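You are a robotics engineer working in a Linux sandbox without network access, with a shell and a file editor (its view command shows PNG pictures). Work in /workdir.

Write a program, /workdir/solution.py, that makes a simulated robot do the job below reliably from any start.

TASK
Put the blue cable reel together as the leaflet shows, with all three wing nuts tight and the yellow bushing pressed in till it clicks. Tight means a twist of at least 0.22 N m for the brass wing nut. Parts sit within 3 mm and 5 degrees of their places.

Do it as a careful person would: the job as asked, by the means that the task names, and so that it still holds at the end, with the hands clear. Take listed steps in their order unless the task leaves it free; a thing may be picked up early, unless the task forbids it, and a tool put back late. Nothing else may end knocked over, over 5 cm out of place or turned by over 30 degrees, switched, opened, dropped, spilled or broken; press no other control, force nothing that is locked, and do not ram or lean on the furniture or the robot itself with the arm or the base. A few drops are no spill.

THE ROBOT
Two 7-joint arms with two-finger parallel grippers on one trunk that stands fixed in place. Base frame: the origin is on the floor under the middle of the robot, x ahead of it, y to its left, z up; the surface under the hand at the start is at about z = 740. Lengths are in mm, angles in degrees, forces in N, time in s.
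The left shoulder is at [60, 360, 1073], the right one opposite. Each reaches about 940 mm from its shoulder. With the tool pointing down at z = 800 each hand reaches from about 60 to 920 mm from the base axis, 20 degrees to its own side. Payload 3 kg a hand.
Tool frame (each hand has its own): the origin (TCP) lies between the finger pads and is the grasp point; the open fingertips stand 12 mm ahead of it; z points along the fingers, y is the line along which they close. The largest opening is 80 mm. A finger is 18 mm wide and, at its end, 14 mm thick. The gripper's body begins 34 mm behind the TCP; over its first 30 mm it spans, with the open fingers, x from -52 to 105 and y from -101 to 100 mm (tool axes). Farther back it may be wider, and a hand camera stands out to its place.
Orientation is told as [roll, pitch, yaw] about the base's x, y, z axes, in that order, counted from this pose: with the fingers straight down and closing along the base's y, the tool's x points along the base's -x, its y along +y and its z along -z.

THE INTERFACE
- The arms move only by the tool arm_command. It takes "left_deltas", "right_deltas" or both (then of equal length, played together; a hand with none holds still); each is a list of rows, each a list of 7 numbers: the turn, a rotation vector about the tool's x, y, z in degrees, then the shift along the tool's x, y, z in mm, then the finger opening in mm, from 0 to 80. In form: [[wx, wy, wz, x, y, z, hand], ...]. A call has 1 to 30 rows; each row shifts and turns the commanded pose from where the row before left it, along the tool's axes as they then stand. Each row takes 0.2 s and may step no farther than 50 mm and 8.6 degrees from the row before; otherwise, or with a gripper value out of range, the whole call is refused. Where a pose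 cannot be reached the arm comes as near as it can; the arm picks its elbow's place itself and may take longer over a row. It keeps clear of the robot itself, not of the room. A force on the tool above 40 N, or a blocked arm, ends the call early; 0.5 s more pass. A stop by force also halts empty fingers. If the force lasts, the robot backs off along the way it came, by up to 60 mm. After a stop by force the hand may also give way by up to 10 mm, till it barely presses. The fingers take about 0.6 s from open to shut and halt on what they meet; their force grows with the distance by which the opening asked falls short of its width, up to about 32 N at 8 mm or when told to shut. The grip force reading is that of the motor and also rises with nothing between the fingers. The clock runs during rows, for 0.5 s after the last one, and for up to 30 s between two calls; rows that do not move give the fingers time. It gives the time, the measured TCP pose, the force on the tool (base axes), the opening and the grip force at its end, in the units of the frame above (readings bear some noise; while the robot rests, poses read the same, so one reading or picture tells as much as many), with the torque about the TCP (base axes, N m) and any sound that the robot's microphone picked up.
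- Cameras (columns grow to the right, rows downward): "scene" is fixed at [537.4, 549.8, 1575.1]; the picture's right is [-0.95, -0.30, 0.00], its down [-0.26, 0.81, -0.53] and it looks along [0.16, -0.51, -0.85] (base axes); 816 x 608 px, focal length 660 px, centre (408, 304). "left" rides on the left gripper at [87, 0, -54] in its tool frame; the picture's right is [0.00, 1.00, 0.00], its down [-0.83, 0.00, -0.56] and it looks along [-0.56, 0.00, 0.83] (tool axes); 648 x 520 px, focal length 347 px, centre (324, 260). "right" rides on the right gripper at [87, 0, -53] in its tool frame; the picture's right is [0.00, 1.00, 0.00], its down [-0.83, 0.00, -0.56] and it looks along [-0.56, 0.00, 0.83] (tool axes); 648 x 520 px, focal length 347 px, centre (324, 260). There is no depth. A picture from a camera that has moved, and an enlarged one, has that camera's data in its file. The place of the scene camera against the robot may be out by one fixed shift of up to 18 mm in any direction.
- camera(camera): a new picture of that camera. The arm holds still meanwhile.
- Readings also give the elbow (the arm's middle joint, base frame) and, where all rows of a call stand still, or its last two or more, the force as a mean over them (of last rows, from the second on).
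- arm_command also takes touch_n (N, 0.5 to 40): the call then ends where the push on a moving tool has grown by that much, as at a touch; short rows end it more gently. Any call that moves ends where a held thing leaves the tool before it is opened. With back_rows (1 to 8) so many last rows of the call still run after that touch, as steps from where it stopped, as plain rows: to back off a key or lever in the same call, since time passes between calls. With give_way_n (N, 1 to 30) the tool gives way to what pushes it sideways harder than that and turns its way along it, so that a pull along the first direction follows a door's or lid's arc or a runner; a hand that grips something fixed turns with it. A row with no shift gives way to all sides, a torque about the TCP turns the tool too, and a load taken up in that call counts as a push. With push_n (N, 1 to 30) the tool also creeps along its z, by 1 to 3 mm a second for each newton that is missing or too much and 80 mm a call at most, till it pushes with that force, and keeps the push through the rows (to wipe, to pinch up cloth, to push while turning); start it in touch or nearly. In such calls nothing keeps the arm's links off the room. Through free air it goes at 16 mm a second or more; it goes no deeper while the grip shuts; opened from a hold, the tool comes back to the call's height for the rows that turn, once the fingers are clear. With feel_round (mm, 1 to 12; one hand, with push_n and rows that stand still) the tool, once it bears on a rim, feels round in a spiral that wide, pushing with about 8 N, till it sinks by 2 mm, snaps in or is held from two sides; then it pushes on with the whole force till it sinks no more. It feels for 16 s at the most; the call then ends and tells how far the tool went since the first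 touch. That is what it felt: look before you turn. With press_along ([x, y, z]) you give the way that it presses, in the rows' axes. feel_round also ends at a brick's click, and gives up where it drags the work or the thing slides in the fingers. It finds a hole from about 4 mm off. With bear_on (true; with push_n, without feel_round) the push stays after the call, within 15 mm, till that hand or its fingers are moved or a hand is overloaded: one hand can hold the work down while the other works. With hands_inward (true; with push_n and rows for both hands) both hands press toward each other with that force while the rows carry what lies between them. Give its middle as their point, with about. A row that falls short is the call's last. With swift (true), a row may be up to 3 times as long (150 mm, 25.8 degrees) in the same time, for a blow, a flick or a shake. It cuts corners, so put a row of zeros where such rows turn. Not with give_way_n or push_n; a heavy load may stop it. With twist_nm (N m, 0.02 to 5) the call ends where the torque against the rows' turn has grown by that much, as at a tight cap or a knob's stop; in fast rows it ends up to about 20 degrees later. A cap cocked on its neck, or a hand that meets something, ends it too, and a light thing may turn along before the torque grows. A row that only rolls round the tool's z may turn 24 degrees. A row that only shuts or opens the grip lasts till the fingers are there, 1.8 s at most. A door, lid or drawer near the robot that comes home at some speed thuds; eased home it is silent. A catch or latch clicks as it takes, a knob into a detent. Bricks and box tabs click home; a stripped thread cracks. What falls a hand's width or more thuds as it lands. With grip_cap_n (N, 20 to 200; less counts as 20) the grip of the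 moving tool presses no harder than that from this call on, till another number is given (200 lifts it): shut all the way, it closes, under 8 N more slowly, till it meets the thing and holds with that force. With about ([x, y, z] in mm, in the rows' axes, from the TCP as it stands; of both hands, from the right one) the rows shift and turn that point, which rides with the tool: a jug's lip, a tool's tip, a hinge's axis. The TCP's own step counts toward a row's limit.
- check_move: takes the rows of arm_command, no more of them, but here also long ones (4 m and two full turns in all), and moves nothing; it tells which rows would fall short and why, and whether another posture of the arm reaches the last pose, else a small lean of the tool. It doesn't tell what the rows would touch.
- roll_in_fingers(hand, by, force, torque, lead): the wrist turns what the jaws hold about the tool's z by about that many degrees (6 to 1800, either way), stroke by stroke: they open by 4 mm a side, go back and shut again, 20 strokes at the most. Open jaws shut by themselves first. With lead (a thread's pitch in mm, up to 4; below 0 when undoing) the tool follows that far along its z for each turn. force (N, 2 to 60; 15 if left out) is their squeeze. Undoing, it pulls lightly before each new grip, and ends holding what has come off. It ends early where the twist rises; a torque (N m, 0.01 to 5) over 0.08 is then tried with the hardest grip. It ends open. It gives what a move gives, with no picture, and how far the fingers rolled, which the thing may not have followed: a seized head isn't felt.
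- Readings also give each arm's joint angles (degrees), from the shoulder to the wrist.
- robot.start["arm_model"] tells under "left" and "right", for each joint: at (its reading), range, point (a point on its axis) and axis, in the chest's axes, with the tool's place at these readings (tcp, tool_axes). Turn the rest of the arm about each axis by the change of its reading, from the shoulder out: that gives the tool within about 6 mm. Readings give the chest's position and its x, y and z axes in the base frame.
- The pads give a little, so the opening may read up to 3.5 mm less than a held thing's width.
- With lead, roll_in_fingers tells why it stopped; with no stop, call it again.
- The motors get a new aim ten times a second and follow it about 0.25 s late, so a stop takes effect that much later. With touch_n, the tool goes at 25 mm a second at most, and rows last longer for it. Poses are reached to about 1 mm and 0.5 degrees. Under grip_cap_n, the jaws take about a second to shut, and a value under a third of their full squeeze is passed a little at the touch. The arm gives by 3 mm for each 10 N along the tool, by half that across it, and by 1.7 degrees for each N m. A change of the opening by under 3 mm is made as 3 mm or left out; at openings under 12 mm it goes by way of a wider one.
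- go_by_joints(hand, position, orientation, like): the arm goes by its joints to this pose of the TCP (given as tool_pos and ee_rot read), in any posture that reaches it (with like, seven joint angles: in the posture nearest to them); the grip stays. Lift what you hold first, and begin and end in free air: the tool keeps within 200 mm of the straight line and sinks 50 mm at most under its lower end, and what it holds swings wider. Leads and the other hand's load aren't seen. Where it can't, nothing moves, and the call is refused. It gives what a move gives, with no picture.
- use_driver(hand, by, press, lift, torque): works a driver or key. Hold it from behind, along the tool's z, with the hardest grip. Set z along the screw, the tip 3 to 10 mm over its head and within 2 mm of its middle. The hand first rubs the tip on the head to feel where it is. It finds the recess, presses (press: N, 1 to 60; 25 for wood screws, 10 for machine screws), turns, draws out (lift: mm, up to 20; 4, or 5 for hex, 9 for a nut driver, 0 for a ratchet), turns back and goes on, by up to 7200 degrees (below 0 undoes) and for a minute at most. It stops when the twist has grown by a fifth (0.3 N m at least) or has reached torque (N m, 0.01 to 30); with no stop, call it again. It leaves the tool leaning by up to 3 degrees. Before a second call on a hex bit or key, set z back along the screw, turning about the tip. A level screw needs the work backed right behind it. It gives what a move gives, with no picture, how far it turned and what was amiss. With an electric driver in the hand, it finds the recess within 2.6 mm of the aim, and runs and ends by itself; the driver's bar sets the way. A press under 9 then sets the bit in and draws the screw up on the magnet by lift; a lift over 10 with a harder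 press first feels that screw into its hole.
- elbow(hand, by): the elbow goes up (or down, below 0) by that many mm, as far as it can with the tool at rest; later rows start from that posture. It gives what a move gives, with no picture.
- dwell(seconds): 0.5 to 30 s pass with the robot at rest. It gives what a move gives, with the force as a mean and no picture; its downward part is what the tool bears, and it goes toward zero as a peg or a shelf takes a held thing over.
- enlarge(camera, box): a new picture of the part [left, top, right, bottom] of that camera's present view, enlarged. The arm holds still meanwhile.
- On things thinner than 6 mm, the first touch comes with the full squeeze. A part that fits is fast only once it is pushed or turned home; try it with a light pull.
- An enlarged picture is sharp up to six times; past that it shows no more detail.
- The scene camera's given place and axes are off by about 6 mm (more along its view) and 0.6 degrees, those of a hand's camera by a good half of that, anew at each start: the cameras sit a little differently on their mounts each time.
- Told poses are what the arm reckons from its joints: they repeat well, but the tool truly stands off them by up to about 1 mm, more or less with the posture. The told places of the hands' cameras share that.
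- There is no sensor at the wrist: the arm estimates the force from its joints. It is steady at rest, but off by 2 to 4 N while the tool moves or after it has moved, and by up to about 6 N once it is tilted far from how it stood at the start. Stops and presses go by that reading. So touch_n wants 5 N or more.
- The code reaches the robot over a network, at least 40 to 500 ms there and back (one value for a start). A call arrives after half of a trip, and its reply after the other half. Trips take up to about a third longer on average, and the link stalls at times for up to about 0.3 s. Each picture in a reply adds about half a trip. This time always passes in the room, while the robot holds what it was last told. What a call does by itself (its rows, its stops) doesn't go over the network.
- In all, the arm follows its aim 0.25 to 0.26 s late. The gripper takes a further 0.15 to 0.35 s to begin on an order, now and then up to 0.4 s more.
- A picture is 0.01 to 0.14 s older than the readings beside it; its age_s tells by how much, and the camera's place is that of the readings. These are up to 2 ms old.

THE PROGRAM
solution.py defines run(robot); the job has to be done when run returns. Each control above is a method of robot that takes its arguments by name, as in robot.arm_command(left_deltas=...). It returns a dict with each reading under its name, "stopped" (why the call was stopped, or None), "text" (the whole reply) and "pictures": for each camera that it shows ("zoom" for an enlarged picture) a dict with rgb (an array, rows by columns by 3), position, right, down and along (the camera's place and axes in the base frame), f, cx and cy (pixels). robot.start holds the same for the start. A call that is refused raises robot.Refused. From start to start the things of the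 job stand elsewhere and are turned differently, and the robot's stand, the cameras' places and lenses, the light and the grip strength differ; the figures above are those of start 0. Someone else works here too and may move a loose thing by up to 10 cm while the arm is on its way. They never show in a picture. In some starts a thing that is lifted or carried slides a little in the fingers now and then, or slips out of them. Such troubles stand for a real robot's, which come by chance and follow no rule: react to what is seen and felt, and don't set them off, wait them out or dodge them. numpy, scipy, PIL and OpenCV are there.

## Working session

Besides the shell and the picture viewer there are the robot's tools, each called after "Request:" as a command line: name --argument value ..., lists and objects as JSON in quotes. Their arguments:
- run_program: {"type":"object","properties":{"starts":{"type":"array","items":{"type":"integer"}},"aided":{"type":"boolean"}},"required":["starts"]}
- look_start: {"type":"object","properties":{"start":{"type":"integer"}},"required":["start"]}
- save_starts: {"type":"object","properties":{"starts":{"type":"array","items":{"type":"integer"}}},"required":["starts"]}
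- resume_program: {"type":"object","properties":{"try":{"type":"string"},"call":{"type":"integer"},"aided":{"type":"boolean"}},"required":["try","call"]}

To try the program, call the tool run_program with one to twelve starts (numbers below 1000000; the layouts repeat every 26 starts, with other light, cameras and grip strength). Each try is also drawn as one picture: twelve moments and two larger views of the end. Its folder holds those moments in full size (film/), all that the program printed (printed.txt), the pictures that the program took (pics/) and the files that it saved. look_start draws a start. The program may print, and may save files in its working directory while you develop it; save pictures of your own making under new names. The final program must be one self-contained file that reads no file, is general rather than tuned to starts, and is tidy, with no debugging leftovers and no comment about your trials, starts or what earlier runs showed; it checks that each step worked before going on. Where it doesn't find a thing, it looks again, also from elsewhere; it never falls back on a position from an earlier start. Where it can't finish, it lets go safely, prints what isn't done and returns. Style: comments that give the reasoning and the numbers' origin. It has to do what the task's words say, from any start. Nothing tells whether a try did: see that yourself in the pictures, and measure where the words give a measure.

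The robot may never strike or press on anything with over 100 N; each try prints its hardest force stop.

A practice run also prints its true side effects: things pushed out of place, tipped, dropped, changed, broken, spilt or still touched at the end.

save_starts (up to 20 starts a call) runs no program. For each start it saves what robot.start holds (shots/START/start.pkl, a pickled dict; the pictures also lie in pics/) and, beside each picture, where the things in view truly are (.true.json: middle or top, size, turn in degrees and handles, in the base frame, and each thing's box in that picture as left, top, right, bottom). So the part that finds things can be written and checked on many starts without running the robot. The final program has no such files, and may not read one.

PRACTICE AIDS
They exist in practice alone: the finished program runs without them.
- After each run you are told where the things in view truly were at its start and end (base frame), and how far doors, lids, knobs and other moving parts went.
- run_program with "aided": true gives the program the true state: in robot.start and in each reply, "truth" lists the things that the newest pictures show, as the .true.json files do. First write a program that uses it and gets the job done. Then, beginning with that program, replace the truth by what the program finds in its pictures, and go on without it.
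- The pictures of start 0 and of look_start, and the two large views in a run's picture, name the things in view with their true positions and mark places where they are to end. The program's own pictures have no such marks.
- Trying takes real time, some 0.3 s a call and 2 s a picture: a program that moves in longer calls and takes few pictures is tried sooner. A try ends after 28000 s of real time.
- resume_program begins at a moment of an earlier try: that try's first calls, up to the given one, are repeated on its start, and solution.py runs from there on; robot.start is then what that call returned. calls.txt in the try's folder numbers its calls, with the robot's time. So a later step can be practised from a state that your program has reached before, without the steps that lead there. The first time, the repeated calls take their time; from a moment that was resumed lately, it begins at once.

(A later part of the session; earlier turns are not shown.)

```bash
cd /workdir; ls runs/026_start4 runs/026_start4/pics | head -20; cut -c1-230 runs/026_start4/log.txt | sed -n '1,175p'
```

```text
runs/026_start4:
calls.txt
film
film.png
log.pkl
log.txt
pics
printed.txt
solution.py

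runs/026_start4/pics:
000_left.json
000_left.png
000_right.json
000_right.png
000_scene.json
000_scene.png
002_right.json
002_right.png
004_right.json
1 r look_round<survey [ 600.  -230.4 1014.5] y0.0 l0.0 f [0.1 1.2 3.3] m-0.20 w 80.0 g 0.1 q7 13 t1 r0 
3 r look_round<survey [ 687.8 -357.6 1014.8] y79.8 l0.2 f [ 1.  -0.2  1.4] m0.01 w 80.0 g 0.1 q7 -79 t4 r2 
5 r park<arm_on [ 479.6 -400.5  999.2] y-0.1 l0.2 f [1.1 1.5 1.7] m-0.12 w 80.0 g 0.2 q7 -5 t7 r4 
6 l look_round<survey [ 600.5  230.5 1015.5] y-0.1 l0.1 f [-0.9  0.7  0. ] m0.03 w 80.0 g 0.1 q7 16 t10 r6 
8 l look_round<survey [ 687.1  358.8 1015.4] y-79.9 l0.1 f [-0.5 -0.5  0.5] m0.00 w 80.0 g 0.1 q7 -70 t13 r8 
10 l look_at_reel<draw_reel_near [685.   14.6 974.7] y0.1 l0.2 f [-0.4  0.6  0.1] m-0.01 w 80.0 g 0.0 q7 38 t31 r32 
    fit locate<see_reel lower flange [11] 0.93 [724.6  16.4 743.3] y13.6 t0.1 ERR [ 0.6 -1.5  3.3] y-0.4 truetilt 0 
12 l draw_reel_near<assemble [709.3 -35.7 930.7] y-106.5 l0.1 f [-0.1  1.   0.3] m0.02 w 36.0 g 0.0 q7 -60 t37 r37 
13 l draw_reel_near<assemble [709.8 -34.3 890.2] y-106.4 l0.1 f [ 1.6  1.1 -1.1] m-0.01 w 36.0 g 0.1 q7 -59 t38 r38 
    fit locate<see_reel lower flange [14] 0.91 [722.7  17.  743.9] y14.3 t0.2 ERR [-1.2 -1.1  3.9] y0.3 truetilt 0 
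    fit locate<see_reel lower flange [14] 0.59 [722.4  15.8 743.7] y18.1 t0.8 ERR [-1.6 -3.   3.7] y4.1 truetilt 0 
15 l draw_reel_near<assemble [708.2 -34.8 890.2] y-105.9 l0.1 f [-0.1  0.4  1.4] m0.10 w 36.0 g 0.0 q7 -59 t39 r39 
16 l draw_reel_near<assemble [708.1 -35.2 840.3] y-106.0 l0.1 f [-1.1  0.4  0.7] m0.04 w 36.0 g 0.1 q7 -58 t42 r40 
17 l draw_reel_near<assemble [708.2 -35.3 840.4] y-106.0 l0.1 f [-1.1  0.2  0.9] m0.07 w 5.5 g 43.1 q7 -58 t44 r42 
18 l draw_reel_near<assemble [689.5 -63.8 840.2] y-106.0 l0.1 f [0.  1.2 0.6] m-0.07 w 5.5 g 42.8 q7 -56 t46 r44 
19 l draw_reel_near<assemble [689.6 -63.8 840.2] y-106.0 l0.1 f [-0.1  0.4  0.4] m-0.09 w 29.6 g 0.2 q7 -56 t47 r45 
20 l look_at_reel<draw_reel_near [689.9 -63.  929.6] y-106.0 l0.1 f [ 0.  -0.9 -0.3] m-0.02 w 29.6 g 0.1 q7 -57 t48 r46 
21 l look_at_reel<draw_reel_near [663.4 -12.5 975.3] y0.2 l0.4 f [ 0.6 -0.3  1. ] m-0.07 w 29.6 g 0.1 q7 42 t52 r47 
    fit locate<see_reel lower flange [22] 0.90 [705.5 -11.5 743.1] y13.6 t0.1 ERR [ 0.4 -1.4  3.1] y-0.4 truetilt 0 
23 l park<arm_on [ 479.6  400.3 1000.9] y0.1 l0.0 f [-1.1  0.   0.9] m0.03 w 29.6 g 0.1 q7 -10 t57 r52 
24 r look_at_reel<calibrate_cameras [681.9  21.9 950.5] y-54.9 l0.1 f [-1.1  0.5  1. ] m-0.18 w 80.0 g 0.1 q7 90 t60 r54 
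    fit locate<see_reel lower flange [25] 0.91 [701.4 -12.4 740.5] y14.1 t0.3 ERR [-3.4 -2.2  0.5] y0.1 truetilt 0 
26 r look_at_reel<calibrate_cameras [664.8 -29.2 975.5] y25.2 l0.4 f [2.1 3.3 1.5] m-0.07 w 80.0 g 0.0 q7 11 t64 r57 
    fit locate<see_reel lower flange [27] 0.92 [705.8 -12.1 740.1] y14.1 t0.2 ERR [ 0.7 -1.9  0.1] y0.1 truetilt 0 
28 r look_at_reel<calibrate_cameras [719.8 -50.3 930.9] y110.2 l0.2 f [-1.4  0.9  1.2] m0.00 w 80.0 g 0.0 q7 -70 t67 r60 
    fit locate<see_reel lower flange [29] 0.87 [706.7  -7.  740.3] y13.2 t0.1 ERR [1.7 2.9 0.3] y-0.8 truetilt 0 
30 r look_at_reel<calibrate_cameras [741.3  -2.2 959.4] y-169.9 l0.1 f [1.  0.4 1.6] m-0.07 w 80.0 g 0.0 q7 -148 t71 r63 
    fit locate<see_reel lower flange [31] 0.97 [701.8  -6.4 740.2] y14.6 t0.4 ERR [-3.   3.2  0.2] y0.6 truetilt 0 
    CAL right 0.90 [ 2.1 -1.  -0.4] [0.02, 0.26, 0.07] [703.5  -9.4 740. ] y14.2 t0.0 ERR [-1.5  0.6  0. ] y0.2 truetilt 0
32 r park<arm_on [ 479.1 -399.5 1000.5] y-0.1 l0.2 f [3.3 3.1 1. ] m-0.08 w 80.0 g 0.1 q7 -15 t77 r68 
33 l look_at_reel<calibrate_cameras [679.5 -42.7 949.3] y55.1 l0.2 f [-0.4  0.   0.2] m-0.03 w 29.6 g 0.1 q7 97 t80 r69 
    fit locate<see_reel lower flange [34] 0.89 [706.4 -10.1 743.1] y15.2 t0.4 ERR [1.1 0.1 3.1] y1.2 truetilt 0 
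35 l look_at_reel<calibrate_cameras [670.6   7.1 974.4] y-25.3 l0.1 f [-0.6 -0.3  0.2] m0.04 w 29.6 g 0.1 q7 19 t83 r72 
    fit locate<see_reel lower flange [36] 0.93 [704.9 -12.1 743.1] y13.8 t0.1 ERR [-0.1 -2.1  3.1] y-0.2 truetilt 0 
37 l look_at_reel<calibrate_cameras [719.3  25.2 928.9] y-110.2 l0.2 f [-0.4  0.1  1.9] m0.04 w 29.6 g 0.0 q7 -64 t87 r75 
    fit locate<see_reel lower flange [38] 0.90 [703.9 -11.2 744. ] y14.6 t0.2 ERR [-0.9 -1.3  4. ] y0.6 truetilt 0 
39 l look_at_reel<calibrate_cameras [733.4 -12.4 960.3] y170.1 l0.2 f [-0.5  0.6  0.5] m-0.03 w 29.6 g 0.1 q7 -143 t90 r78 
    fit locate<see_reel lower flange [40] 0.92 [704.3  -9.8 743.4] y15.1 t0.3 ERR [-0.7 -0.1  3.4] y1.1 truetilt 0 
    CAL left 0.89 [-0.1 -2.9  2.4] [-0.05, 0.19, 0.09] [704.9 -10.7 740. ] y14.7 t0.0 ERR [-0.1 -0.7  0. ] y0.7 truetilt 0
== STATE 40 calibrate_cameras
42 l grip<take [595.2 204.5 929.3] y-59.8 l0.3 f [ 0.1  0.4 -0.8] m-0.08 w 55.7 g 0.2 q7 -27 t95 r82 
43 l grip<take [595.5 204.6 861.9] y-59.8 l0.1 f [0.  0.7 1.2] m0.07 w 55.7 g 0.1 q7 -21 t97 r82 
    fit locate<grip axle tube [44] 0.78 [595.9 206.4 739.9] y-0.0 t0.0 ERR [-0.1 -0.6  0.4] y0.0 truetilt 0 
45 l grip<take [595.5 206.  850.3] y-59.9 l0.1 f [0.4 0.4 0.7] m0.21 w 55.7 g 0.2 q7 -20 t98 r84 
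46 l grip<take [596.2 205.8 823.6] y-59.9 l0.1 f [-1.8  0.1  0.4] m0.12 w 55.7 g 0.0 q7 -18 t100 r85 
47 l grip<take [596.1 205.6 823.7] y-59.9 l0.2 f [-1.8  0.5  3.4] m0.14 w 31.9 g 42.7 q7 -18 t101 r86 
48 l grip<take [596.8 205.9 828.9] y-59.9 l0.2 f [-0.9 -0.2 -0.9] m-0.05 w 31.9 g 42.7 q7 -19 t102 r87 
49 l carry<bring [705.4 -11.1 861.6] y-75.4 l0.1 f [ 0.9 -0.4 -0.3] m0.10 w 31.9 g 42.5 q7 -27 t107 r92 
50 l bring<insert [704.4 -11.8 861.3] y-75.4 l0.2 f [-0.3 -0.2  0.9] m0.09 w 31.9 g 42.7 q7 -27 t109 r94 
    fit see_held<bring axle tube [51] 0.91 [703.8 -10.9 777.7] y-15.4 t0.2 ERR [-0.   0.1  0.2] y0.0 truetilt 0 inhand [ 1.2 -0.1 83.6] [ 0.   0.2 -0. ]
    fit see_reel<bring lower flange [51] 0.76 [704.6 -10.8 740.2] y14.7 t0.0 ERR [-0.4 -0.8  0.2] y0.7 truetilt 0 
52 l lower<insert [704.3 -11.8 861.2] y-75.4 l0.2 f [-0.2 -0.2  0.9] m0.11 w 31.9 g 42.7 q7 -27 t110 r96 
53 l lower<insert [704.7 -12.4 856.9] y-75.4 l0.2 f [-0.9  0.7 -0.1] m0.10 w 31.9 g 42.9 q7 -27 t111 r97 
54 l lower<insert [705.2 -12.1 840.7] y-75.4 l0.1 f [-0.2  1.5  1.5] m0.17 w 31.9 g 42.8 q7 -27 t113 r100 stopped in row 7 (left hand): touch; the commanded pose now lies on the row's line, as far along as the tool got
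55 l let_go<fit_tube [705.2 -12.1 840.7] y-75.4 l0.1 f [-0.4  1.3  1.5] m0.17 w 43.8 g 0.0 q7 -27 t115 r101 
56 l let_go<fit_tube [704.8 -12.  862.3] y-75.4 l0.1 f [-1.1 -0.4  0.8] m-0.12 w 43.8 g 0.1 q7 -28 t116 r102 
57 l look_at_reel<check_reel [704.6 -12.7 929.7] y-75.4 l0.2 f [-0.9  0.   0. ] m0.04 w 43.8 g 0.0 q7 -29 t117 r102 
58 l look_at_reel<check_reel [664.6 -10.6 975.2] y0.3 l0.1 f [-0.5 -0.2  0.4] m0.01 w 43.8 g 0.1 q7 43 t120 r104 
    fit locate<see_reel lower flange [59] 0.91 [704.3 -10.8 739.9] y14.4 t0.0 ERR [-0.7 -0.8 -0.1] y0.4 truetilt 0 
    fit is_seated<check_reel axle tube [59] 0.75 [703.9 -11.2 756.7] y-15.6 t0.4 ERR [-0.8 -0.4  0.1] y0.0 truetilt 0 
== STATE 59 fit_tube
61 l grip<take [732.2 267.1 929.8] y-87.0 l0.1 f [-0.8  1.1  1.8] m0.02 w 29.9 g 0.0 q7 -60 t124 r107 
62 l grip<take [732.5 266.9 874.7] y-86.9 l0.1 f [0.3 0.7 1. ] m0.00 w 29.9 g 0.0 q7 -58 t125 r107 
    fit locate<grip stave [63] 0.83 [731.8 268.8 747.9] y2.8 t0.0 ERR [-0.1 -0.4  0.4] y0.8 truetilt 0 
64 l grip<take [731.8 268.9 862. ] y-86.9 l0.1 f [0.  0.4 0.3] m0.00 w 29.9 g 0.0 q7 -58 t126 r109 
65 l grip<take [731.9 268.7 840.1] y-87.3 l0.2 f [0.  1.2 0.9] m0.05 w 29.9 g 0.1 q7 -58 t128 r110 
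66 l grip<take [731.9 268.6 840.1] y-87.3 l0.2 f [0.2 1.1 1. ] m0.08 w 7.5 g 43.3 q7 -58 t129 r112 
67 l grip<take [731.9 268.7 845.9] y-87.3 l0.2 f [ 1.  -0.5  0.1] m-0.01 w 7.5 g 43.2 q7 -58 t131 r114 
68 l carry<bring [769.5  53.2 861.1] y-45.6 l0.3 f [-0.9  0.5  1.2] m-0.01 w 0.0 g 34.1 q7 -10 t135 r119 stopped in row 18 (left hand): the held thing left the tool
!! ASTRAY fit_stave stave [769.6  53.3 768.9] y44.4 t0.2 line ['fit_stave', 'insert', 'bring', 'carry', 'go', 'move']
== STATE 68 astray 2
69 l look_round<find_again [769.6  53.7 929.2] y-45.7 l0.3 f [0.2 0.  0. ] m0.03 w 0.0 g 33.3 q7 -11 t136 r120 
70 l look_round<find_again [ 659.4   53.1 1015.4] y0.2 l0.3 f [0.4 0.8 1.2] m0.01 w 80.0 g 0.0 q7 36 t138 r121 
72 l look_round<find_again [ 747.7  181.8 1015.1] y-80.2 l0.1 f [-0.2  0.6 -0.4] m-0.01 w 80.0 g 0.1 q7 -52 t141 r124 
== STATE 73 recover
75 l grip<take [762.6  83.6 930.1] y-49.9 l0.4 f [-0.1  0.3  1.4] m0.05 w 29.9 g 0.1 q7 -16 t148 r134 
76 l grip<take [763.1  84.2 874.1] y-49.9 l0.1 f [-1.1  0.8  0.9] m0.00 w 29.9 g 0.0 q7 -15 t149 r134 
    fit locate<grip stave [77] 0.91 [762.9  84.  747.8] y40.2 t0.0 ERR [-0.1 -0.5  0.3] y0.2 truetilt 0 
78 l grip<take [763.2  84.2 861.9] y-49.9 l0.1 f [ 0.2 -0.3  0.1] m-0.01 w 29.9 g 0.2 q7 -15 t151 r136 
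79 l grip<take [763.   84.5 839.8] y-49.9 l0.1 f [0.4 0.1 1.4] m0.06 w 29.9 g 0.0 q7 -15 t152 r137 
80 l grip<take [763.   84.6 839.9] y-49.9 l0.1 f [0.5 0.  1.6] m0.07 w 7.5 g 43.2 q7 -15 t154 r139 
81 l grip<take [762.6  84.7 846. ] y-49.9 l0.1 f [0.2 1.4 1.3] m-0.11 w 7.5 g 42.6 q7 -15 t155 r140 
82 l carry<bring [770.   53.3 856.8] y-45.5 l0.2 f [ 0.7 -0.4 -0.2] m-0.03 w 7.5 g 43.2 q7 -11 t158 r143 
83 l bring<insert [770.   53.3 856.8] y-45.5 l0.2 f [ 0.7 -0.4 -0.3] m-0.04 w 7.5 g 42.5 q7 -11 t159 r144 
    fit see_held<bring stave [84] 0.86 [769.6  52.5 764.7] y44.4 t0.5 ERR [ 0.1 -1.  -0.8] y0.4 truetilt 1 inhand [-0.4 -0.5 92.1] [ 0.3 -0.   0.1]
    fit see_held<bring stave [84] 0.83 [769.7  52.3 764.2] y44.6 t0.6 ERR [ 0.4 -1.3 -1.2] y0.6 truetilt 1 inhand [-0.7 -0.6 92.6] [ 0.3  0.1 -0.1]
    fit see_reel<bring lower flange [84] 0.93 [704.7 -11.3 740.3] y14.4 t0.0 ERR [-0.3 -1.3  0.3] y0.4 truetilt 0 
85 l lower<insert [755.8  39.4 857.9] y-45.4 l0.2 f [ 0.7 -1.1 -0.5] m0.07 w 7.5 g 43.3 q7 -8 t161 r148 
86 l lower<insert [755.7  39.3 852. ] y-45.4 l0.2 f [ 0.6 -0.2  0.3] m0.15 w 7.5 g 43.2 q7 -8 t163 r149 
87 l lower<insert [755.8  39.4 839.9] y-45.4 l0.2 f [-0.1 -0.2  0.9] m0.10 w 7.5 g 42.8 q7 -8 t164 r151 stopped in row 5 (left hand): touch; the commanded pose now lies on the row's line, as far along as the tool got
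89 l fit_stave<g [670.8  50.7 840. ] y29.4 l0.3 f [0.9 0.9 0.4] m-0.23 w 7.5 g 43.0 q7 67 t170 r164 
90 l let_go<fit_stave [670.8  50.6 840. ] y29.5 l0.3 f [0.6 0.9 1.4] m-0.10 w 19.4 g 0.1 q7 67 t172 r166 
91 l let_go<fit_stave [670.7  50.1 861. ] y29.5 l0.3 f [0.5 0.5 0.4] m-0.10 w 19.4 g 0.1 q7 66 t173 r167 
92 l look_at_reel<check_reel [670.7  50.1 929.1] y29.5 l0.3 f [ 0.3 -0.3  0.1] m0.02 w 19.4 g 0.1 q7 64 t174 r167 
93 l look_at_reel<check_reel [666.7 -11.5 975.7] y-0.1 l0.1 f [-0.3  0.7  1.1] m0.02 w 19.4 g 0.1 q7 40 t176 r168 
    fit locate<see_reel lower flange [94] 0.83 [703.9 -12.6 739.7] y87.4 t0.0 ERR [-0.1 -0.6 -0.3] y0.4 truetilt 0 
    fit is_seated<check_reel axle tube [94] 0.86 [704.  -12.5 756.7] y57.4 t0.5 ERR [-0.7 -0.6  0.2] y0.0 truetilt 0 
    fit is_seated<check_reel stave [94] 0.88 [670.6  50.8 747.5] y119.1 t0.4 ERR [-0.6 -0.9  0. ] y0.1 truetilt 0 
== STATE 94 fit_stave
96 l grip<take [794.6 270.6 930.3] y-87.2 l0.1 f [ 0.9 -0.8  0.5] m-0.03 w 30.4 g 0.0 q7 -66 t180 r172 
97 l grip<take [796.  269.2 873.5] y-87.1 l0.1 f [-0.7 -0.4  1.3] m0.09 w 30.4 g 0.0 q7 -65 t181 r172 
    fit locate<grip stave [98] 0.83 [794.9 271.5 747.9] y2.9 t0.0 ERR [ 0.  -0.7  0.4] y0.9 truetilt 0 
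99 l grip<take [794.8 271.5 862. ] y-87.1 l0.1 f [0.1 0.9 0.6] m0.01 w 30.4 g 0.0 q7 -65 t182 r175 
100 l grip<take [795.1 271.7 839.4] y-87.1 l0.1 f [0.2 0.2 1.6] m0.09 w 30.4 g 0.0 q7 -64 t184 r176 
101 l grip<take [795.1 271.9 839.4] y-87.1 l0.1 f [0.1 0.2 1.6] m0.07 w 7.5 g 43.1 q7 -64 t186 r178 
102 l grip<take [794.9 272.  845.6] y-87.1 l0.1 f [ 1.2  0.1 -0.2] m-0.02 w 7.5 g 43.3 q7 -65 t187 r180 
103 l carry<bring [753.5  64.3 861.2] y-32.6 l0.1 f [-0.7  0.5 -1. ] m0.06 w 7.5 g 42.5 q7 1 t191 r185 
104 l bring<insert [753.4  64.3 856.9] y-32.6 l0.1 f [ 0.4  0.6 -0.1] m0.14 w 7.5 g 43.1 q7 1 t193 r187 
    fit see_held<bring stave [105] 0.79 [753.4  63.8 765.3] y57.4 t0.2 ERR [-0.6 -0.3 -0.2] y0.4 truetilt 0 inhand [-0.3 -0.3 91.6] [0.1 0.  0. ]
    fit see_held<bring stave [105] 0.83 [753.8  63.6 764.4] y57.9 t0.4 ERR [ 0.  -0.6 -1.1] y0.9 truetilt 0 inhand [-0.7 -0.2 92.5] [ 0.2  0.3 -0.5]
    fit see_reel<bring lower flange [105] 0.86 [704.3 -12.6 740.2] y87.4 t0.0 ERR [ 0.3 -0.6  0.2] y0.4 truetilt 0 
106 l lower<insert [742.8  48.6 856.9] y-32.6 l0.1 f [-0.3  0.7 -1.2] m-0.02 w 7.5 g 42.8 q7 3 t195 r190 
107 l lower<insert [743.   48.2 851.3] y-32.6 l0.1 f [-0.3  0.5  0. ] m0.01 w 7.5 g 42.8 q7 3 t196 r192 
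108 l lower<insert [743.3  47.3 839.4] y-32.6 l0.1 f [0.9 0.7 0.4] m0.05 w 7.5 g 43.5 q7 3 t198 r194 stopped in row 5 (left hand): touch; the commanded pose now lies on the row's line, as far along as the tool got
110 l fit_stave<g [671.   51.1 839.5] y30.0 l0.1 f [ 0.5 -0.3  0.7] m-0.08 w 7.5 g 42.8 q7 64 t203 r206 
111 l let_go<fit_stave [670.7  51.2 839.4] y30.0 l0.2 f [ 0.2 -0.3  1. ] m-0.02 w 19.4 g 0.0 q7 64 t204 r208 
112 l let_go<fit_stave [670.6  50.9 861. ] y30.0 l0.2 f [ 0.3 -0.5  0.3] m-0.02 w 19.4 g 0.1 q7 64 t206 r209 
113 l look_at_reel<check_reel [670.   50.7 929.3] y30.0 l0.2 f [-0.2  0.1 -0.4] m-0.02 w 19.4 g 0.0 q7 63 t207 r210 
114 l look_at_reel<check_reel [666.6 -10.8 975.3] y-0.1 l0.1 f [-0.1 -0.5  0.1] m0.01 w 19.4 g 0.1 q7 39 t208 r211 
    fit locate<see_reel lower flange [115] 0.88 [704.6 -12.  739.8] y147.6 t0.0 ERR [-0.4 -1.  -0.2] y-0.4 truetilt 0 
    fit is_seated<check_reel axle tube [115] 0.80 [704.6 -11.5 756.8] y117.5 t0.4 ERR [-0.1 -0.4  0.3] y0.0 truetilt 0 
    fit is_seated<check_reel stave [115] 0.91 [632.3  -9.6 748.1] y179.4 t0.8 ERR [-1.2 -1.   0.5] y0.4 truetilt 0 
    fit is_seated<check_reel stave [115] 0.88 [670.9  51.3 747.1] y119.6 t0.4 ERR [-0.3 -0.4 -0.5] y0.6 truetilt 0 
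== STATE 115 fit_stave
117 l grip<take [856.7 273.1 930.6] y-87.3 l3.2 f [-0.1  0.6  1.3] m-0.08 w 30.4 g 0.1 q7 -72 t212 r214 
118 l grip<take [857.  271.8 873.7] y-87.2 l3.0 f [0.2 0.3 0.5] m0.05 w 30.4 g 0.1 q7 -71 t213 r215 
    fit locate<grip stave [119] 0.86 [857.9 274.5 747.8] y3.0 t0.0 ERR [0.  0.3 0.3] y1.0 truetilt 0 
120 l grip<take [856.2 274.2 862.3] y-87.2 l3.0 f [0.7 0.1 1.3] m0.00 w 30.4 g 0.0 q7 -71 t215 r217 
121 l grip<take [857.5 274.3 839.7] y-86.9 l3.0 f [0.6 0.6 0.7] m-0.03 w 30.4 g 0.0 q7 -71 t217 r218 
122 l grip<take [857.5 274.8 840.1] y-86.8 l2.9 f [-1.5  1.1  2.2] m0.02 w 7.5 g 43.3 q7 -71 t218 r220 
123 l grip<take [858.2 274.5 845.8] y-86.8 l2.9 f [-0.2  0.5  0.8] m-0.08 w 7.5 g 42.9 q7 -71 t219 r222 
124 l carry<bring [753.6  65.3 861.3] y-32.6 l0.3 f [-0.4  0.2  0.3] m0.00 w 7.5 g 43.0 q7 0 t224 r229 
125 l bring<insert [753.3  65.4 856.9] y-32.6 l0.3 f [-0.7 -0.1 -0.1] m0.07 w 7.5 g 43.2 q7 0 t225 r230 
    fit see_held<bring stave [126] 0.83 [753.8  64.4 764.9] y57.1 t0.3 ERR [-0.3 -0.6 -0.6] y0.1 truetilt 0 inhand [-0.5 -0.8 92. ] [0.4 0.1 0.3]
    fit see_held<bring stave [126] 0.91 [754.   64.2 764.3] y57.4 t0.4 ERR [ 0.2 -0.9 -1.2] y0.4 truetilt 0 inhand [-0.8 -0.8 92.6] [ 0.5  0.3 -0. ]
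    fit see_reel<bring lower flange [126] 0.99 [704.8 -12.2 740.2] y147.6 t0.0 ERR [-0.2 -1.2  0.2] y-0.4 truetilt 0 
127 l lower<insert [742.2  49.2 857.1] y-32.2 l0.7 f [-0.3 -0.3  1.1] m-0.04 w 7.5 g 43.2 q7 2 t228 r234 
128 l lower<insert [742.2  49.1 853.2] y-32.2 l0.7 f [0.1 0.  1.4] m0.19 w 7.5 g 42.5 q7 2 t229 r235 
129 l lower<insert [742.2  48.9 839.7] y-32.6 l0.5 f [-0.2  1.   6. ] m0.06 w 7.5 g 43.1 q7 2 t231 r238 
131 l fit_stave<g [669.2  49.6 839.9] y29.6 l0.4 f [0.9 1.8 3.5] m-0.18 w 7.5 g 43.1 q7 63 t236 r251 
132 l let_go<fit_stave [669.   49.6 839.8] y29.4 l0.4 f [-0.2  0.5  0.5] m0.00 w 19.4 g 0.0 q7 63 t238 r254 
133 l let_go<fit_stave [669.1  49.5 859.8] y29.9 l0.4 f [-0.4 -0.9  0.7] m-0.07 w 19.4 g 0.0 q7 63 t239 r255 
134 l look_at_reel<check_reel [669.1  49.5 928.5] y29.9 l0.4 f [-0.6  0.6  0.2] m0.02 w 19.4 g 0.0 q7 62 t240 r256 
135 l look_at_reel<check_reel [665.8 -12.6 974.7] y0.1 l0.3 f [0.2 0.5 0.9] m0.06 w 19.4 g 0.0 q7 38 t242 r257 
    fit locate<see_reel lower flange [136] 0.87 [702.1 -13.5 739.8] y-153.1 t0.0 ERR [ 0.1 -0.5 -0.2] y-0.1 truetilt 0 
    fit is_seated<check_reel axle tube [136] 0.86 [701.9 -12.5 756.7] y176.9 t0.2 ERR [-0.  -0.6  0.2] y0.0 truetilt 0 
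    fit is_seated<check_reel stave [136] 0.96 [663.1 -73.  748.2] y-122.2 t0.3 ERR [-0.6 -0.7  0.7] y-0.2 truetilt 0 
    fit is_seated<check_reel stave [136] 0.86 [629.8  -9.7 748.1] y178.4 t0.8 ERR [-0.8 -0.1  0.5] y0.4 truetilt 0 
    fit is_seated<check_reel stave [136] 0.92 [669.5  50.6 747.3] y118.5 t0.5 ERR [ 0.2 -0.2 -0.2] y0.5 truetilt 0 
== STATE 136 fit_stave
138 l grip<take [727.1 372.3 930. ] y-87.3 l0.3 f [-0.9  0.   0.9] m0.06 w 30.4 g 0.0 q7 -77 t245 r261 
139 l grip<take [727.  370.9 874.3] y-87.3 l0.1 f [0.6 0.4 0. ] m0.04 w 30.4 g 0.0 q7 -76 t247 r261 
    fit locate<grip stave [140] 0.86 [728.9 372.6 747.8] y3.5 t0.0 ERR [0.  0.3 0.3] y0.5 truetilt 0 
141 l grip<take [729.5 372.  862.5] y-86.2 l0.4 f [-0.5  0.4 -0.7] m0.02 w 30.4 g 0.1 q7 -75 t248 r263 
142 l grip<take [728.7 372.9 840.3] y-86.3 l0.4 f [-0.1 -0.7  1.5] m0.03 w 30.4 g 0.0 q7 -74 t250 r264 
143 l grip<take [728.7 372.9 840.2] y-86.3 l0.1 f [0.  0.  1.1] m0.00 w 7.5 g 42.9 q7 -74 t251 r266 
144 l grip<take [728.7 372.7 846. ] y-86.3 l0.1 f [ 0.1 -0.7  0.2] m-0.10 w 7.5 g 43.1 q7 -74 t252 r267 
145 l carry<bring [751.7  63.3 860.9] y-33.5 l0.3 f [-0.1  1.4  0.5] m-0.01 w 7.5 g 43.1 q7 -3 t258 r273 
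146 l bring<insert [751.7  63.2 857.7] y-33.0 l0.3 f [-0.8  0.8  2.5] m0.09 w 7.5 g 42.7 q7 -2 t259 r275 
    fit see_held<bring stave [147] 0.77 [751.8  62.9 765.2] y56.6 t0.2 ERR [-0.2 -0.3 -0.3] y-0.4 truetilt 0 inhand [-0.7 -0.  92.5] [0.1 0.  0.4]
    fit see_held<bring stave [147] 0.83 [752.1  62.8 764.5] y57.1 t0.5 ERR [ 0.4 -0.5 -1. ] y0.1 truetilt 0 inhand [-1.   0.1 93.2] [ 0.2  0.3 -0.1]
    fit see_reel<bring lower flange [147] 0.83 [702.4 -13.6 740.1] y-153.2 t0.0 ERR [ 0.4 -0.6  0.1] y-0.2 truetilt 0 
148 l lower<insert [741.4  46.5 857.1] y-33.0 l0.3 f [ 0.9  0.1 -0.1] m0.12 w 7.5 g 42.9 q7 -1 t262 r279 
149 l lower<insert [740.5  46.2 852.8] y-32.6 l0.3 f [-0.1  0.   0.2] m0.13 w 7.5 g 42.9 q7 0 t263 r280 
150 l lower<insert [740.9  46.  840.2] y-32.6 l0.3 f [ 0.  -0.2  0.9] m0.04 w 7.5 g 42.5 q7 0 t265 r283 stopped in row 6 (left hand): touch; the commanded pose now lies on the row's line, as far along as the tool got
152 l fit_stave<g [670.3  49.3 840.5] y30.5 l0.3 f [0.4 0.4 1. ] m-0.14 w 7.5 g 42.5 q7 60 t270 r296 
153 l let_go<fit_stave [670.3  49.4 840.5] y30.5 l0.3 f [0.5 0.2 0.8] m0.09 w 19.4 g 0.1 q7 60 t271 r303 
154 l let_go<fit_stave [670.1  49.5 862.1] y30.5 l0.3 f [-0.9  0.1  1. ] m-0.04 w 19.4 g 0.0 q7 60 t273 r304 
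155 l look_at_reel<check_reel [671.   49.7 929.5] y30.5 l0.4 f [ 1.1  1.1 -0.3] m0.12 w 19.4 g 0.0 q7 59 t274 r305 
156 l look_at_reel<check_reel [666.  -12.6 975.2] y0.3 l0.1 f [-0.8  0.8  1.1] m0.06 w 19.4 g 0.1 q7 35 t275 r306 
    fit locate<see_reel lower flange [157] 0.89 [704.  -12.7 739.8] y-92.1 t0.0 ERR [-0.  -0.7 -0.2] y-0.1 truetilt 0 
    fit is_seated<check_reel axle tube [157] 0.83 [702.9 -12.4 756.7] y-122.1 t0.3 ERR [-0.9 -0.4  0.2] y0.0 truetilt 0 
    fit is_seated<check_reel stave [157] 0.78 [737.6 -74.7 747.5] y-60.9 t0.4 ERR [-0.  -0.4 -0. ] y0.1 truetilt 0 
    fit is_seated<check_reel stave [157] 0.96 [665.8 -72.9 748.2] y-121.1 t0.6 ERR [-0.7  0.3  0.7] y-0.1 truetilt 0 
    fit is_seated<check_reel stave [157] 0.89 [631.7 -10.7 747.8] y179.7 t0.8 ERR [-0.8  0.   0.3] y0.7 truetilt 0 
```

```bash
cd /workdir && cut -c1-230 runs/026_start4/log.txt | sed -n '/== STATE 199/,$p' | tail -n +1 | grep -v "is_seated<check_reel stave" | tail -110; grep -c . runs/026_start4/log.txt; grep "== STATE" runs/026_start4/log.txt
```

```text
== STATE 199 fit_stave
200 l park<arm_on [ 480.7  400.  1000.2] y-0.1 l0.1 f [-0.7  0.7  0.9] m-0.01 w 19.4 g 0.1 q7 0 t347 r391 
201 r look_at_reel<fit_upper_flange [665.6 -10.6 975.2] y0.1 l0.3 f [ 1.1 -1.5  1.4] m-0.07 w 80.0 g 0.0 q7 44 t350 r393 
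    fit locate<see_reel lower flange [202] 0.91 [705.6 -11.  740. ] y-88.1 t0.0 ERR [-0.4  1.  -0. ] y-0.1 truetilt 0 
204 r grip<take [ 786.7 -285.2  929.6] y60.7 l0.2 f [0.2 1.9 0.2] m-0.07 w 69.9 g 0.0 q7 -37 t353 r395 
205 r grip<take [ 786.7 -284.3  802.5] y60.6 l0.1 f [1.1 0.2 3. ] m-0.06 w 69.9 g 0.1 q7 -34 t355 r396 
    fit locate<grip upper flange [206] 0.99 [ 782.  -285.   739.6] y30.9 t0.0 ERR [-1.   1.   0.1] y-0.1 truetilt 0 
207 r grip<take [ 781.2 -284.2  789.9] y61.2 l0.0 f [1.9 0.7 3. ] m-0.10 w 69.9 g 0.0 q7 -34 t356 r398 
208 r grip<take [ 782.3 -284.9  769.5] y61.1 l0.1 f [-0.6  2.8  3.6] m0.01 w 69.9 g 0.1 q7 -34 t358 r399 
209 r grip<take [ 782.2 -285.1  769.4] y60.8 l0.1 f [-1.1  1.4  3.2] m0.09 w 44.7 g 43.0 q7 -34 t359 r401 
210 r grip<take [ 781.9 -285.2  773.8] y60.8 l0.1 f [-0.2  0.9 -4.7] m-0.19 w 44.7 g 42.5 q7 -34 t360 r402 
211 r carry<bring [705.8 -11.8 898.2] y61.8 l0.2 f [-0.4  0.7 -3.8] m-0.07 w 44.7 g 42.8 q7 -14 t367 r409 
212 r bring<insert [705.  -10.4 897.9] y61.8 l0.2 f [ 0.2  1.6 -2.5] m-0.23 w 44.7 g 43.5 q7 -14 t368 r411 
    fit see_held<bring upper flange [213] 0.99 [703.7 -10.1 868.5] y31.7 t0.1 ERR [-1.3  1.  -0. ] y-0.3 truetilt 0 inhand [ 0.4  1.3 29.4] [-0.1  0.2  0.1]
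214 r lower<insert [706.5 -11.2 897.4] y61.8 l0.2 f [-0.8  4.1 -2. ] m-0.07 w 44.7 g 42.9 q7 -14 t370 r413 
215 r lower<insert [706.7 -10.9 888.4] y61.8 l0.2 f [ 1.1  2.1 -0.8] m-0.09 w 44.7 g 43.1 q7 -14 t371 r414 
216 r lower<insert [707.  -10.6 865.4] y61.9 l0.2 f [0.1 0.7 0.6] m-0.13 w 44.7 g 43.1 q7 -14 t373 r418 stopped in row 8 (right hand): touch; the commanded pose now lies on the row's line, as far along as the tool got
217 r let_go<fit_upper_flange [707.1 -10.6 865.4] y61.9 l0.2 f [0.2 0.6 4. ] m-0.11 w 56.8 g 0.0 q7 -14 t375 r420 
218 r let_go<fit_upper_flange [707.  -11.1 887.3] y61.9 l0.2 f [0.8 2.7 0.4] m-0.28 w 56.8 g 0.1 q7 -14 t376 r421 
219 r look_at_reel<check_reel [707.3 -11.6 929.3] y61.8 l0.2 f [2.5 1.7 0.6] m-0.06 w 56.8 g 0.0 q7 -15 t377 r422 
220 r look_at_reel<check_reel [665.  -10.2 975.6] y-0.1 l0.1 f [ 0.5  0.4 -0.5] m-0.16 w 56.8 g 0.1 q7 44 t380 r423 
    fit locate<see_reel upper flange [221] 0.83 [705.3 -11.  835.6] y32.0 t0.0 ERR [-1.7 -0.   0.1] y0.0 truetilt 0 
    fit is_seated<check_reel upper flange [221] 0.93 [706.  -10.6 834.8] y32.1 t0.1 ERR [-1.   0.3 -0.7] y0.1 truetilt 0 
== STATE 221 fit_upper_flange
222 r look_at_reel<fit_nut [665.5 -11.2 975.4] y0.0 l0.1 f [-0.3 -0.6 -0.4] m-0.13 w 56.8 g 0.1 q7 44 t381 r424 
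    fit locate<see_reel upper flange [223] 0.88 [705.8 -10.8 835.7] y32.0 t0.0 ERR [-1.2  0.2  0.2] y0.0 truetilt 0 
225 r grip<take [ 624.7 -305.7  929.4] y70.9 l0.3 f [1.7 4.1 1.9] m-0.06 w 29.9 g 0.1 q7 -46 t384 r427 
226 r grip<take [ 625.2 -305.3  788.4] y70.8 l0.1 f [0.6 2.4 2.1] m-0.20 w 29.9 g 0.1 q7 -35 t386 r428 
    fit locate<grip wing nut [227] 0.14 [ 624.3 -306.1  740. ] y73.1 t0.0 ERR [2.3 1.9 0.5] y4.1 truetilt 0 
    fit locate<grip wing nut [227] 0.80 [ 621.3 -306.5  740. ] y70.1 t0.0 ERR [-0.7  1.5  0.5] y1.1 truetilt 0 
228 r grip<take [ 621.5 -305.7  776.1] y70.3 l0.1 f [-0.7  2.4  3.1] m-0.12 w 29.9 g 0.0 q7 -34 t387 r429 
229 r grip<take [ 621.4 -307.8  755.4] y69.8 l0.3 f [-0.9 -0.4  2.6] m-0.09 w 29.9 g 0.0 q7 -33 t389 r430 
230 r grip<take [ 621.4 -307.6  755.3] y69.9 l0.3 f [ 0.1 -0.3  2.1] m-0.11 w 13.6 g 43.0 q7 -33 t391 r432 
231 r grip<take [ 621.3 -307.6  761.1] y69.9 l0.3 f [1.8 1.4 0.7] m-0.14 w 13.6 g 43.1 q7 -33 t392 r432 
233 r carry<bring [708.6 -65.2 892. ] y-169.1 l0.2 f [0.8 0.4 2.1] m-0.06 w 13.6 g 43.6 q7 -141 t401 r441 
234 r bring<start_nut [708.5 -64.7 893.3] y-169.0 l0.2 f [-0.7  1.   1.5] m-0.09 w 13.6 g 43.2 q7 -141 t402 r442 
    fit see_held<bring wing nut [235] 0.56 [707.3 -64.2 878.2] y-171.2 t0.1 ERR [-0.7  0.8  0.7] y-1.2 truetilt 0 inhand [-1.  -0.7 15.1] [0.  0.  2.2]
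    fit see_held<bring wing nut [235] 0.51 [715.9 -62.8 883.4] y-171.2 t16.6 ERR [5.2 1.8 5.5] y-1.2 truetilt 0 inhand [ 7.7 -0.4  9.9] [-0.2  0.6  2.3]
    fit see_reel<bring upper flange [235] 0.76 [704.9 -10.2 835.7] y32.0 t0.0 ERR [-2.1  0.8  0.2] y0.0 truetilt 0 
    fit locate<start_nut tie rod [235] 1.00 [707. -65. 740.] y-169.0 t0.0  
236 r lower<start_nut [708.5 -64.7 893.1] y-166.7 l0.2 f [ 0.6  0.5 -0.1] m-0.13 w 13.6 g 43.3 q7 -143 t404 r443 
237 r lower<start_nut [708.1 -65.2 880.5] y-166.7 l0.2 f [0.5 2.7 2.3] m-0.08 w 13.6 g 42.8 q7 -143 t405 r445 
238 r lower<start_nut [708.4 -65.4 872.3] y-166.7 l0.2 f [1.5 2.8 3.6] m0.03 w 13.6 g 43.3 q7 -142 t407 r448 stopped in row 4 (right hand): touch; the commanded pose now lies on the row's line, as far along as the tool got
239 r start_nut<fit_nut [705.7 -64.9 871.9] y12.9 l0.3 f [ 1.8 -0.8  1.8] m0.03 w 13.6 g 43.0 q7 25 t412 r467 
240 r screw_down<fit_nut [705.4 -64.1 871.8] y13.2 l0.3 f [0.8 1.4 2.1] m-0.05 w 21.8 g 0.1 q7 25 t414 r469 
241 r screw_down<fit_nut [706.8 -64.2 888.9] y25.3 l0.1 f [-0.4  0.5  1.1] m-0.10 w 17.7 g 0.0 q7 13 t415 r470 
242 r screw_down<fit_nut [706.7 -64.7 872.7] y-174.8 l0.1 f [0.2 1.5 2.3] m-0.05 w 17.7 g 0.1 q7 -136 t418 r471 
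243 r screw_down<fit_nut [706.9 -64.7 872.6] y-25.2 l0.2 f [-1.5  1.1  1.5] m-0.12 w 18.0 g 0.4 q7 60 t421 r478 
244 r screw_down<fit_nut [707.2 -65.  872. ] y-174.9 l0.1 f [-1.   2.6  4.1] m0.11 w 17.7 g 0.1 q7 -136 t424 r481 
245 r screw_down<fit_nut [707.6 -64.6 872.4] y-25.3 l0.0 f [-0.5  0.1 -0.4] m-0.19 w 17.7 g 0.1 q7 60 t427 r486 
246 r screw_down<fit_nut [706.5 -65.9 871.1] y-174.7 l0.1 f [-0.2  3.5  3. ] m-0.07 w 17.7 g 0.0 q7 -136 t430 r488 
247 r screw_down<fit_nut [707.1 -64.9 871.8] y-25.0 l0.0 f [-1.1  4.7  0.9] m0.00 w 17.7 g 0.1 q7 59 t433 r495 
248 r screw_down<fit_nut [706.6 -65.3 871.3] y-174.6 l0.1 f [-1.7 -0.2  3.3] m0.05 w 17.7 g 0.1 q7 -136 t436 r497 
249 r screw_down<fit_nut [706.9 -65.1 871.6] y-25.2 l0.1 f [0.2 1.9 0.8] m0.00 w 18.0 g 0.9 q7 59 t438 r503 
250 r screw_down<fit_nut [706.4 -65.3 870.4] y-174.7 l0.4 f [-0.6  1.2  1.7] m-0.02 w 17.7 g 0.0 q7 -136 t442 r505 
251 r screw_down<fit_nut [706.8 -65.  870.7] y-25.3 l0.3 f [0.9 0.9 0.8] m-0.17 w 17.7 g 0.1 q7 59 t444 r511 
252 r screw_down<fit_nut [706.3 -65.5 870.2] y-175.0 l0.1 f [2.7 0.6 3.6] m-0.08 w 17.7 g 0.0 q7 -135 t448 r514 
253 r screw_down<fit_nut [706.6 -65.4 870.2] y-25.3 l0.2 f [-0.1  1.4  0.9] m0.02 w 18.0 g 0.7 q7 59 t450 r520 
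254 r screw_down<fit_nut [706.6 -65.2 869.7] y-174.8 l0.1 f [-0.7  1.8  3.7] m0.02 w 17.7 g 0.0 q7 -136 t453 r523 
255 r screw_down<fit_nut [707.  -65.5 870.1] y-25.4 l0.1 f [ 0.6  0.3 -0.4] m-0.08 w 17.7 g 0.7 q7 59 t456 r529 
256 r screw_down<fit_nut [706.7 -65.4 870.4] y-174.8 l0.3 f [0.  1.3 2.1] m-0.03 w 17.7 g 0.2 q7 -135 t459 r532 
257 r screw_down<fit_nut [707.3 -65.9 869.7] y100.6 l0.1 f [-0.7  2.3  0.9] m0.12 w 18.0 g 1.3 q7 -56 t461 r535 
258 r screw_down<fit_nut [707.1 -65.7 869.7] y36.8 l0.1 f [ 1.   1.4 -0.7] m-0.05 w 18.0 g 1.0 q7 2 t462 r539 
259 r screw_down<fit_nut [707.3 -65.7 870.1] y-25.3 l0.1 f [-2.   0.7  0.4] m-0.12 w 18.0 g 0.4 q7 59 t463 r543 
260 r screw_down<fit_nut [706.4 -64.5 870.2] y-174.6 l0.1 f [1.  0.6 0.1] m-0.09 w 17.7 g 0.0 q7 -136 t467 r546 
261 r screw_down<fit_nut [706.9 -65.7 869.8] y100.9 l0.1 f [-0.9  1.9  0.8] m0.04 w 17.7 g 0.4 q7 -56 t468 r549 
262 r screw_down<fit_nut [706.7 -65.9 869.7] y36.8 l0.2 f [ 1.1  2.1 -1.1] m-0.01 w 18.0 g 0.9 q7 2 t469 r553 
263 r screw_down<fit_nut [706.9 -65.5 870.2] y-25.1 l0.3 f [ 0.4  1.7 -1.4] m0.00 w 18.0 g 0.9 q7 59 t471 r557 
264 r screw_down<fit_nut [706.8 -65.1 870.2] y-174.7 l0.2 f [1.  0.8 3.1] m0.00 w 17.7 g 0.0 q7 -136 t474 r559 
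265 r screw_down<fit_nut [706.9 -65.6 869.8] y100.9 l0.2 f [0.2 0.5 0.6] m0.11 w 18.0 g 1.3 q7 -57 t475 r562 
266 r screw_down<fit_nut [706.8 -65.6 869.9] y37.0 l0.1 f [-0.6  0.9  1.3] m-0.05 w 18.0 g 0.7 q7 2 t477 r566 
267 r screw_down<fit_nut [707.  -65.5 870.3] y-25.1 l0.3 f [-1.3  1.3  1.8] m0.00 w 18.0 g 0.4 q7 59 t478 r570 
268 r screw_down<fit_nut [706.7 -65.  870.1] y-174.7 l0.2 f [-1.6  0.1  2.8] m-0.05 w 17.7 g 0.1 q7 -136 t481 r573 
269 r screw_down<fit_nut [706.9 -65.7 869.7] y100.8 l0.3 f [1.6 1.5 1.3] m-0.01 w 18.0 g 1.3 q7 -56 t483 r576 
270 r screw_down<fit_nut [707.1 -64.9 870.1] y36.8 l0.2 f [-0.9  1.3  1.5] m-0.11 w 18.0 g 0.6 q7 2 t484 r580 
271 r screw_down<fit_nut [707.5 -65.3 869.8] y-24.9 l0.1 f [-0.4  1.4  0.1] m0.05 w 18.3 g 1.7 q7 59 t485 r585 
272 r screw_down<fit_nut [707.  -64.7 870.6] y-174.5 l0.2 f [-1.   1.4  2.5] m0.04 w 17.7 g 0.0 q7 -136 t488 r588 
273 r screw_down<fit_nut [706.9 -65.6 869.2] y101.5 l0.1 f [0.6 1.8 3.7] m0.26 w 17.1 g 9.3 q7 -57 t490 r593 
275 l hold_reel<screw_down [705.3 145.6 974.9] y-90.1 l37.8 f [ 1.  -0.4  0.2] m0.10 w 0.0 g 30.4 q7 -109 t494 r606 
276 l hold_reel<screw_down [704.1  84.8 876.6] y-90.0 l37.8 f [ 1.7 -0.1  1.2] m0.10 w 0.0 g 30.5 q7 -113 t495 r611 
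277 l hold_reel<screw_down [705.1  85.4 866.2] y-90.0 l38.3 f [-0.8  0.9  3.7] m0.29 w 0.0 g 29.8 q7 -114 t497 r617 stopped in row 6 (left hand): touch; the commanded pose now lies on the row's line, as far along as the tool got
278 l hold_reel<screw_down [705.2  85.3 866.2] y-90.2 l38.4 f [-2.3  1.   9.8] m0.26 w 0.0 g 30.2 q7 -114 t499 r625 
279 r screw_down<fit_nut [706.4 -65.6 869.3] y79.6 l0.2 f [3.2 2.9 1.3] m0.16 w 16.2 g 6.2 q7 -37 t500 r632 
280 r screw_down<fit_nut [706.3 -65.3 869.1] y57.4 l0.1 f [-3.3 -0.2  4.2] m0.16 w 16.8 g 9.2 q7 -16 t501 r639 
281 r screw_down<fit_nut [706.2 -65.1 869.1] y35.5 l0.4 f [-1.8  1.1 -0.1] m0.14 w 17.1 g 9.5 q7 3 t502 r647 
282 r screw_down<fit_nut [706.2 -65.1 869.1] y13.5 l0.3 f [-3.   4.4 -1.9] m0.26 w 17.4 g 11.7 q7 24 t504 r655 
283 r screw_down<fit_nut [706.5 -64.9 869.2] y-8.6 l0.2 f [-1.3  2.5 -3.2] m0.30 w 18.0 g 13.6 q7 44 t505 r663 
284 r screw_down<fit_nut [707.4 -65.5 870.8] y-25.5 l0.1 f [-0.8  0.3  2.1] m-0.13 w 18.3 g 0.0 q7 59 t507 r679 
285 r screw_down<fit_nut [708.1 -65.7 870.5] y-175.2 l0.2 f [0.2 1.5 2.1] m-0.03 w 18.3 g 0.1 q7 -136 t511 r710 
286 r screw_down<fit_nut [707.5 -65.4 870.8] y143.9 l0.1 f [ 0.4 -0.6  2.3] m0.58 w 20.0 g 19.0 q7 -97 t513 r725 
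287 r screw_down<fit_nut [707.6 -65.6 870.8] y158.8 l0.3 f [1.4 1.1 4.4] m0.49 w 11.9 g 25.1 q7 -111 t514 r733 stopped in row 3 (right hand): the held thing left the tool
Stopped: the right hand did not get to [707. -65. 870.]: stopped in row 3 (right hand): the held thing left the tool; the commanded pose is now the measured one. Not fitted: wing nut, wing nut, wing nut, bushing.
288 l park<run [704.1  84.8 952.8] y-90.0 l38.2 f [ 0.6 -0.8  0.6] m0.13 w 0.0 g 30.1 q7 -107 t515 r740 
289 l park<run [ 480.1  399.7 1000.4] y0.2 l0.3 f [0.1 0.1 1.5] m0.13 w 0.0 g 29.5 q7 2 t519 r742 
290 r park<run [707.4 -65.4 930.1] y158.7 l0.3 f [0.5 1.4 2.3] m-0.16 w 18.6 g 0.1 q7 -112 t520 r742 
291 r park<run [ 480.2 -399.7  999.8] y-0.2 l0.2 f [1.4 2.6 1. ] m-0.17 w 18.6 g 0.1 q7 -21 t525 r745 
329
== STATE 40 calibrate_cameras
== STATE 59 fit_tube
== STATE 68 astray 2
== STATE 73 recover
== STATE 94 fit_stave
== STATE 115 fit_stave
== STATE 136 fit_stave
== STATE 157 fit_stave
== STATE 178 fit_stave
== STATE 199 fit_stave
== STATE 221 fit_upper_flange
```

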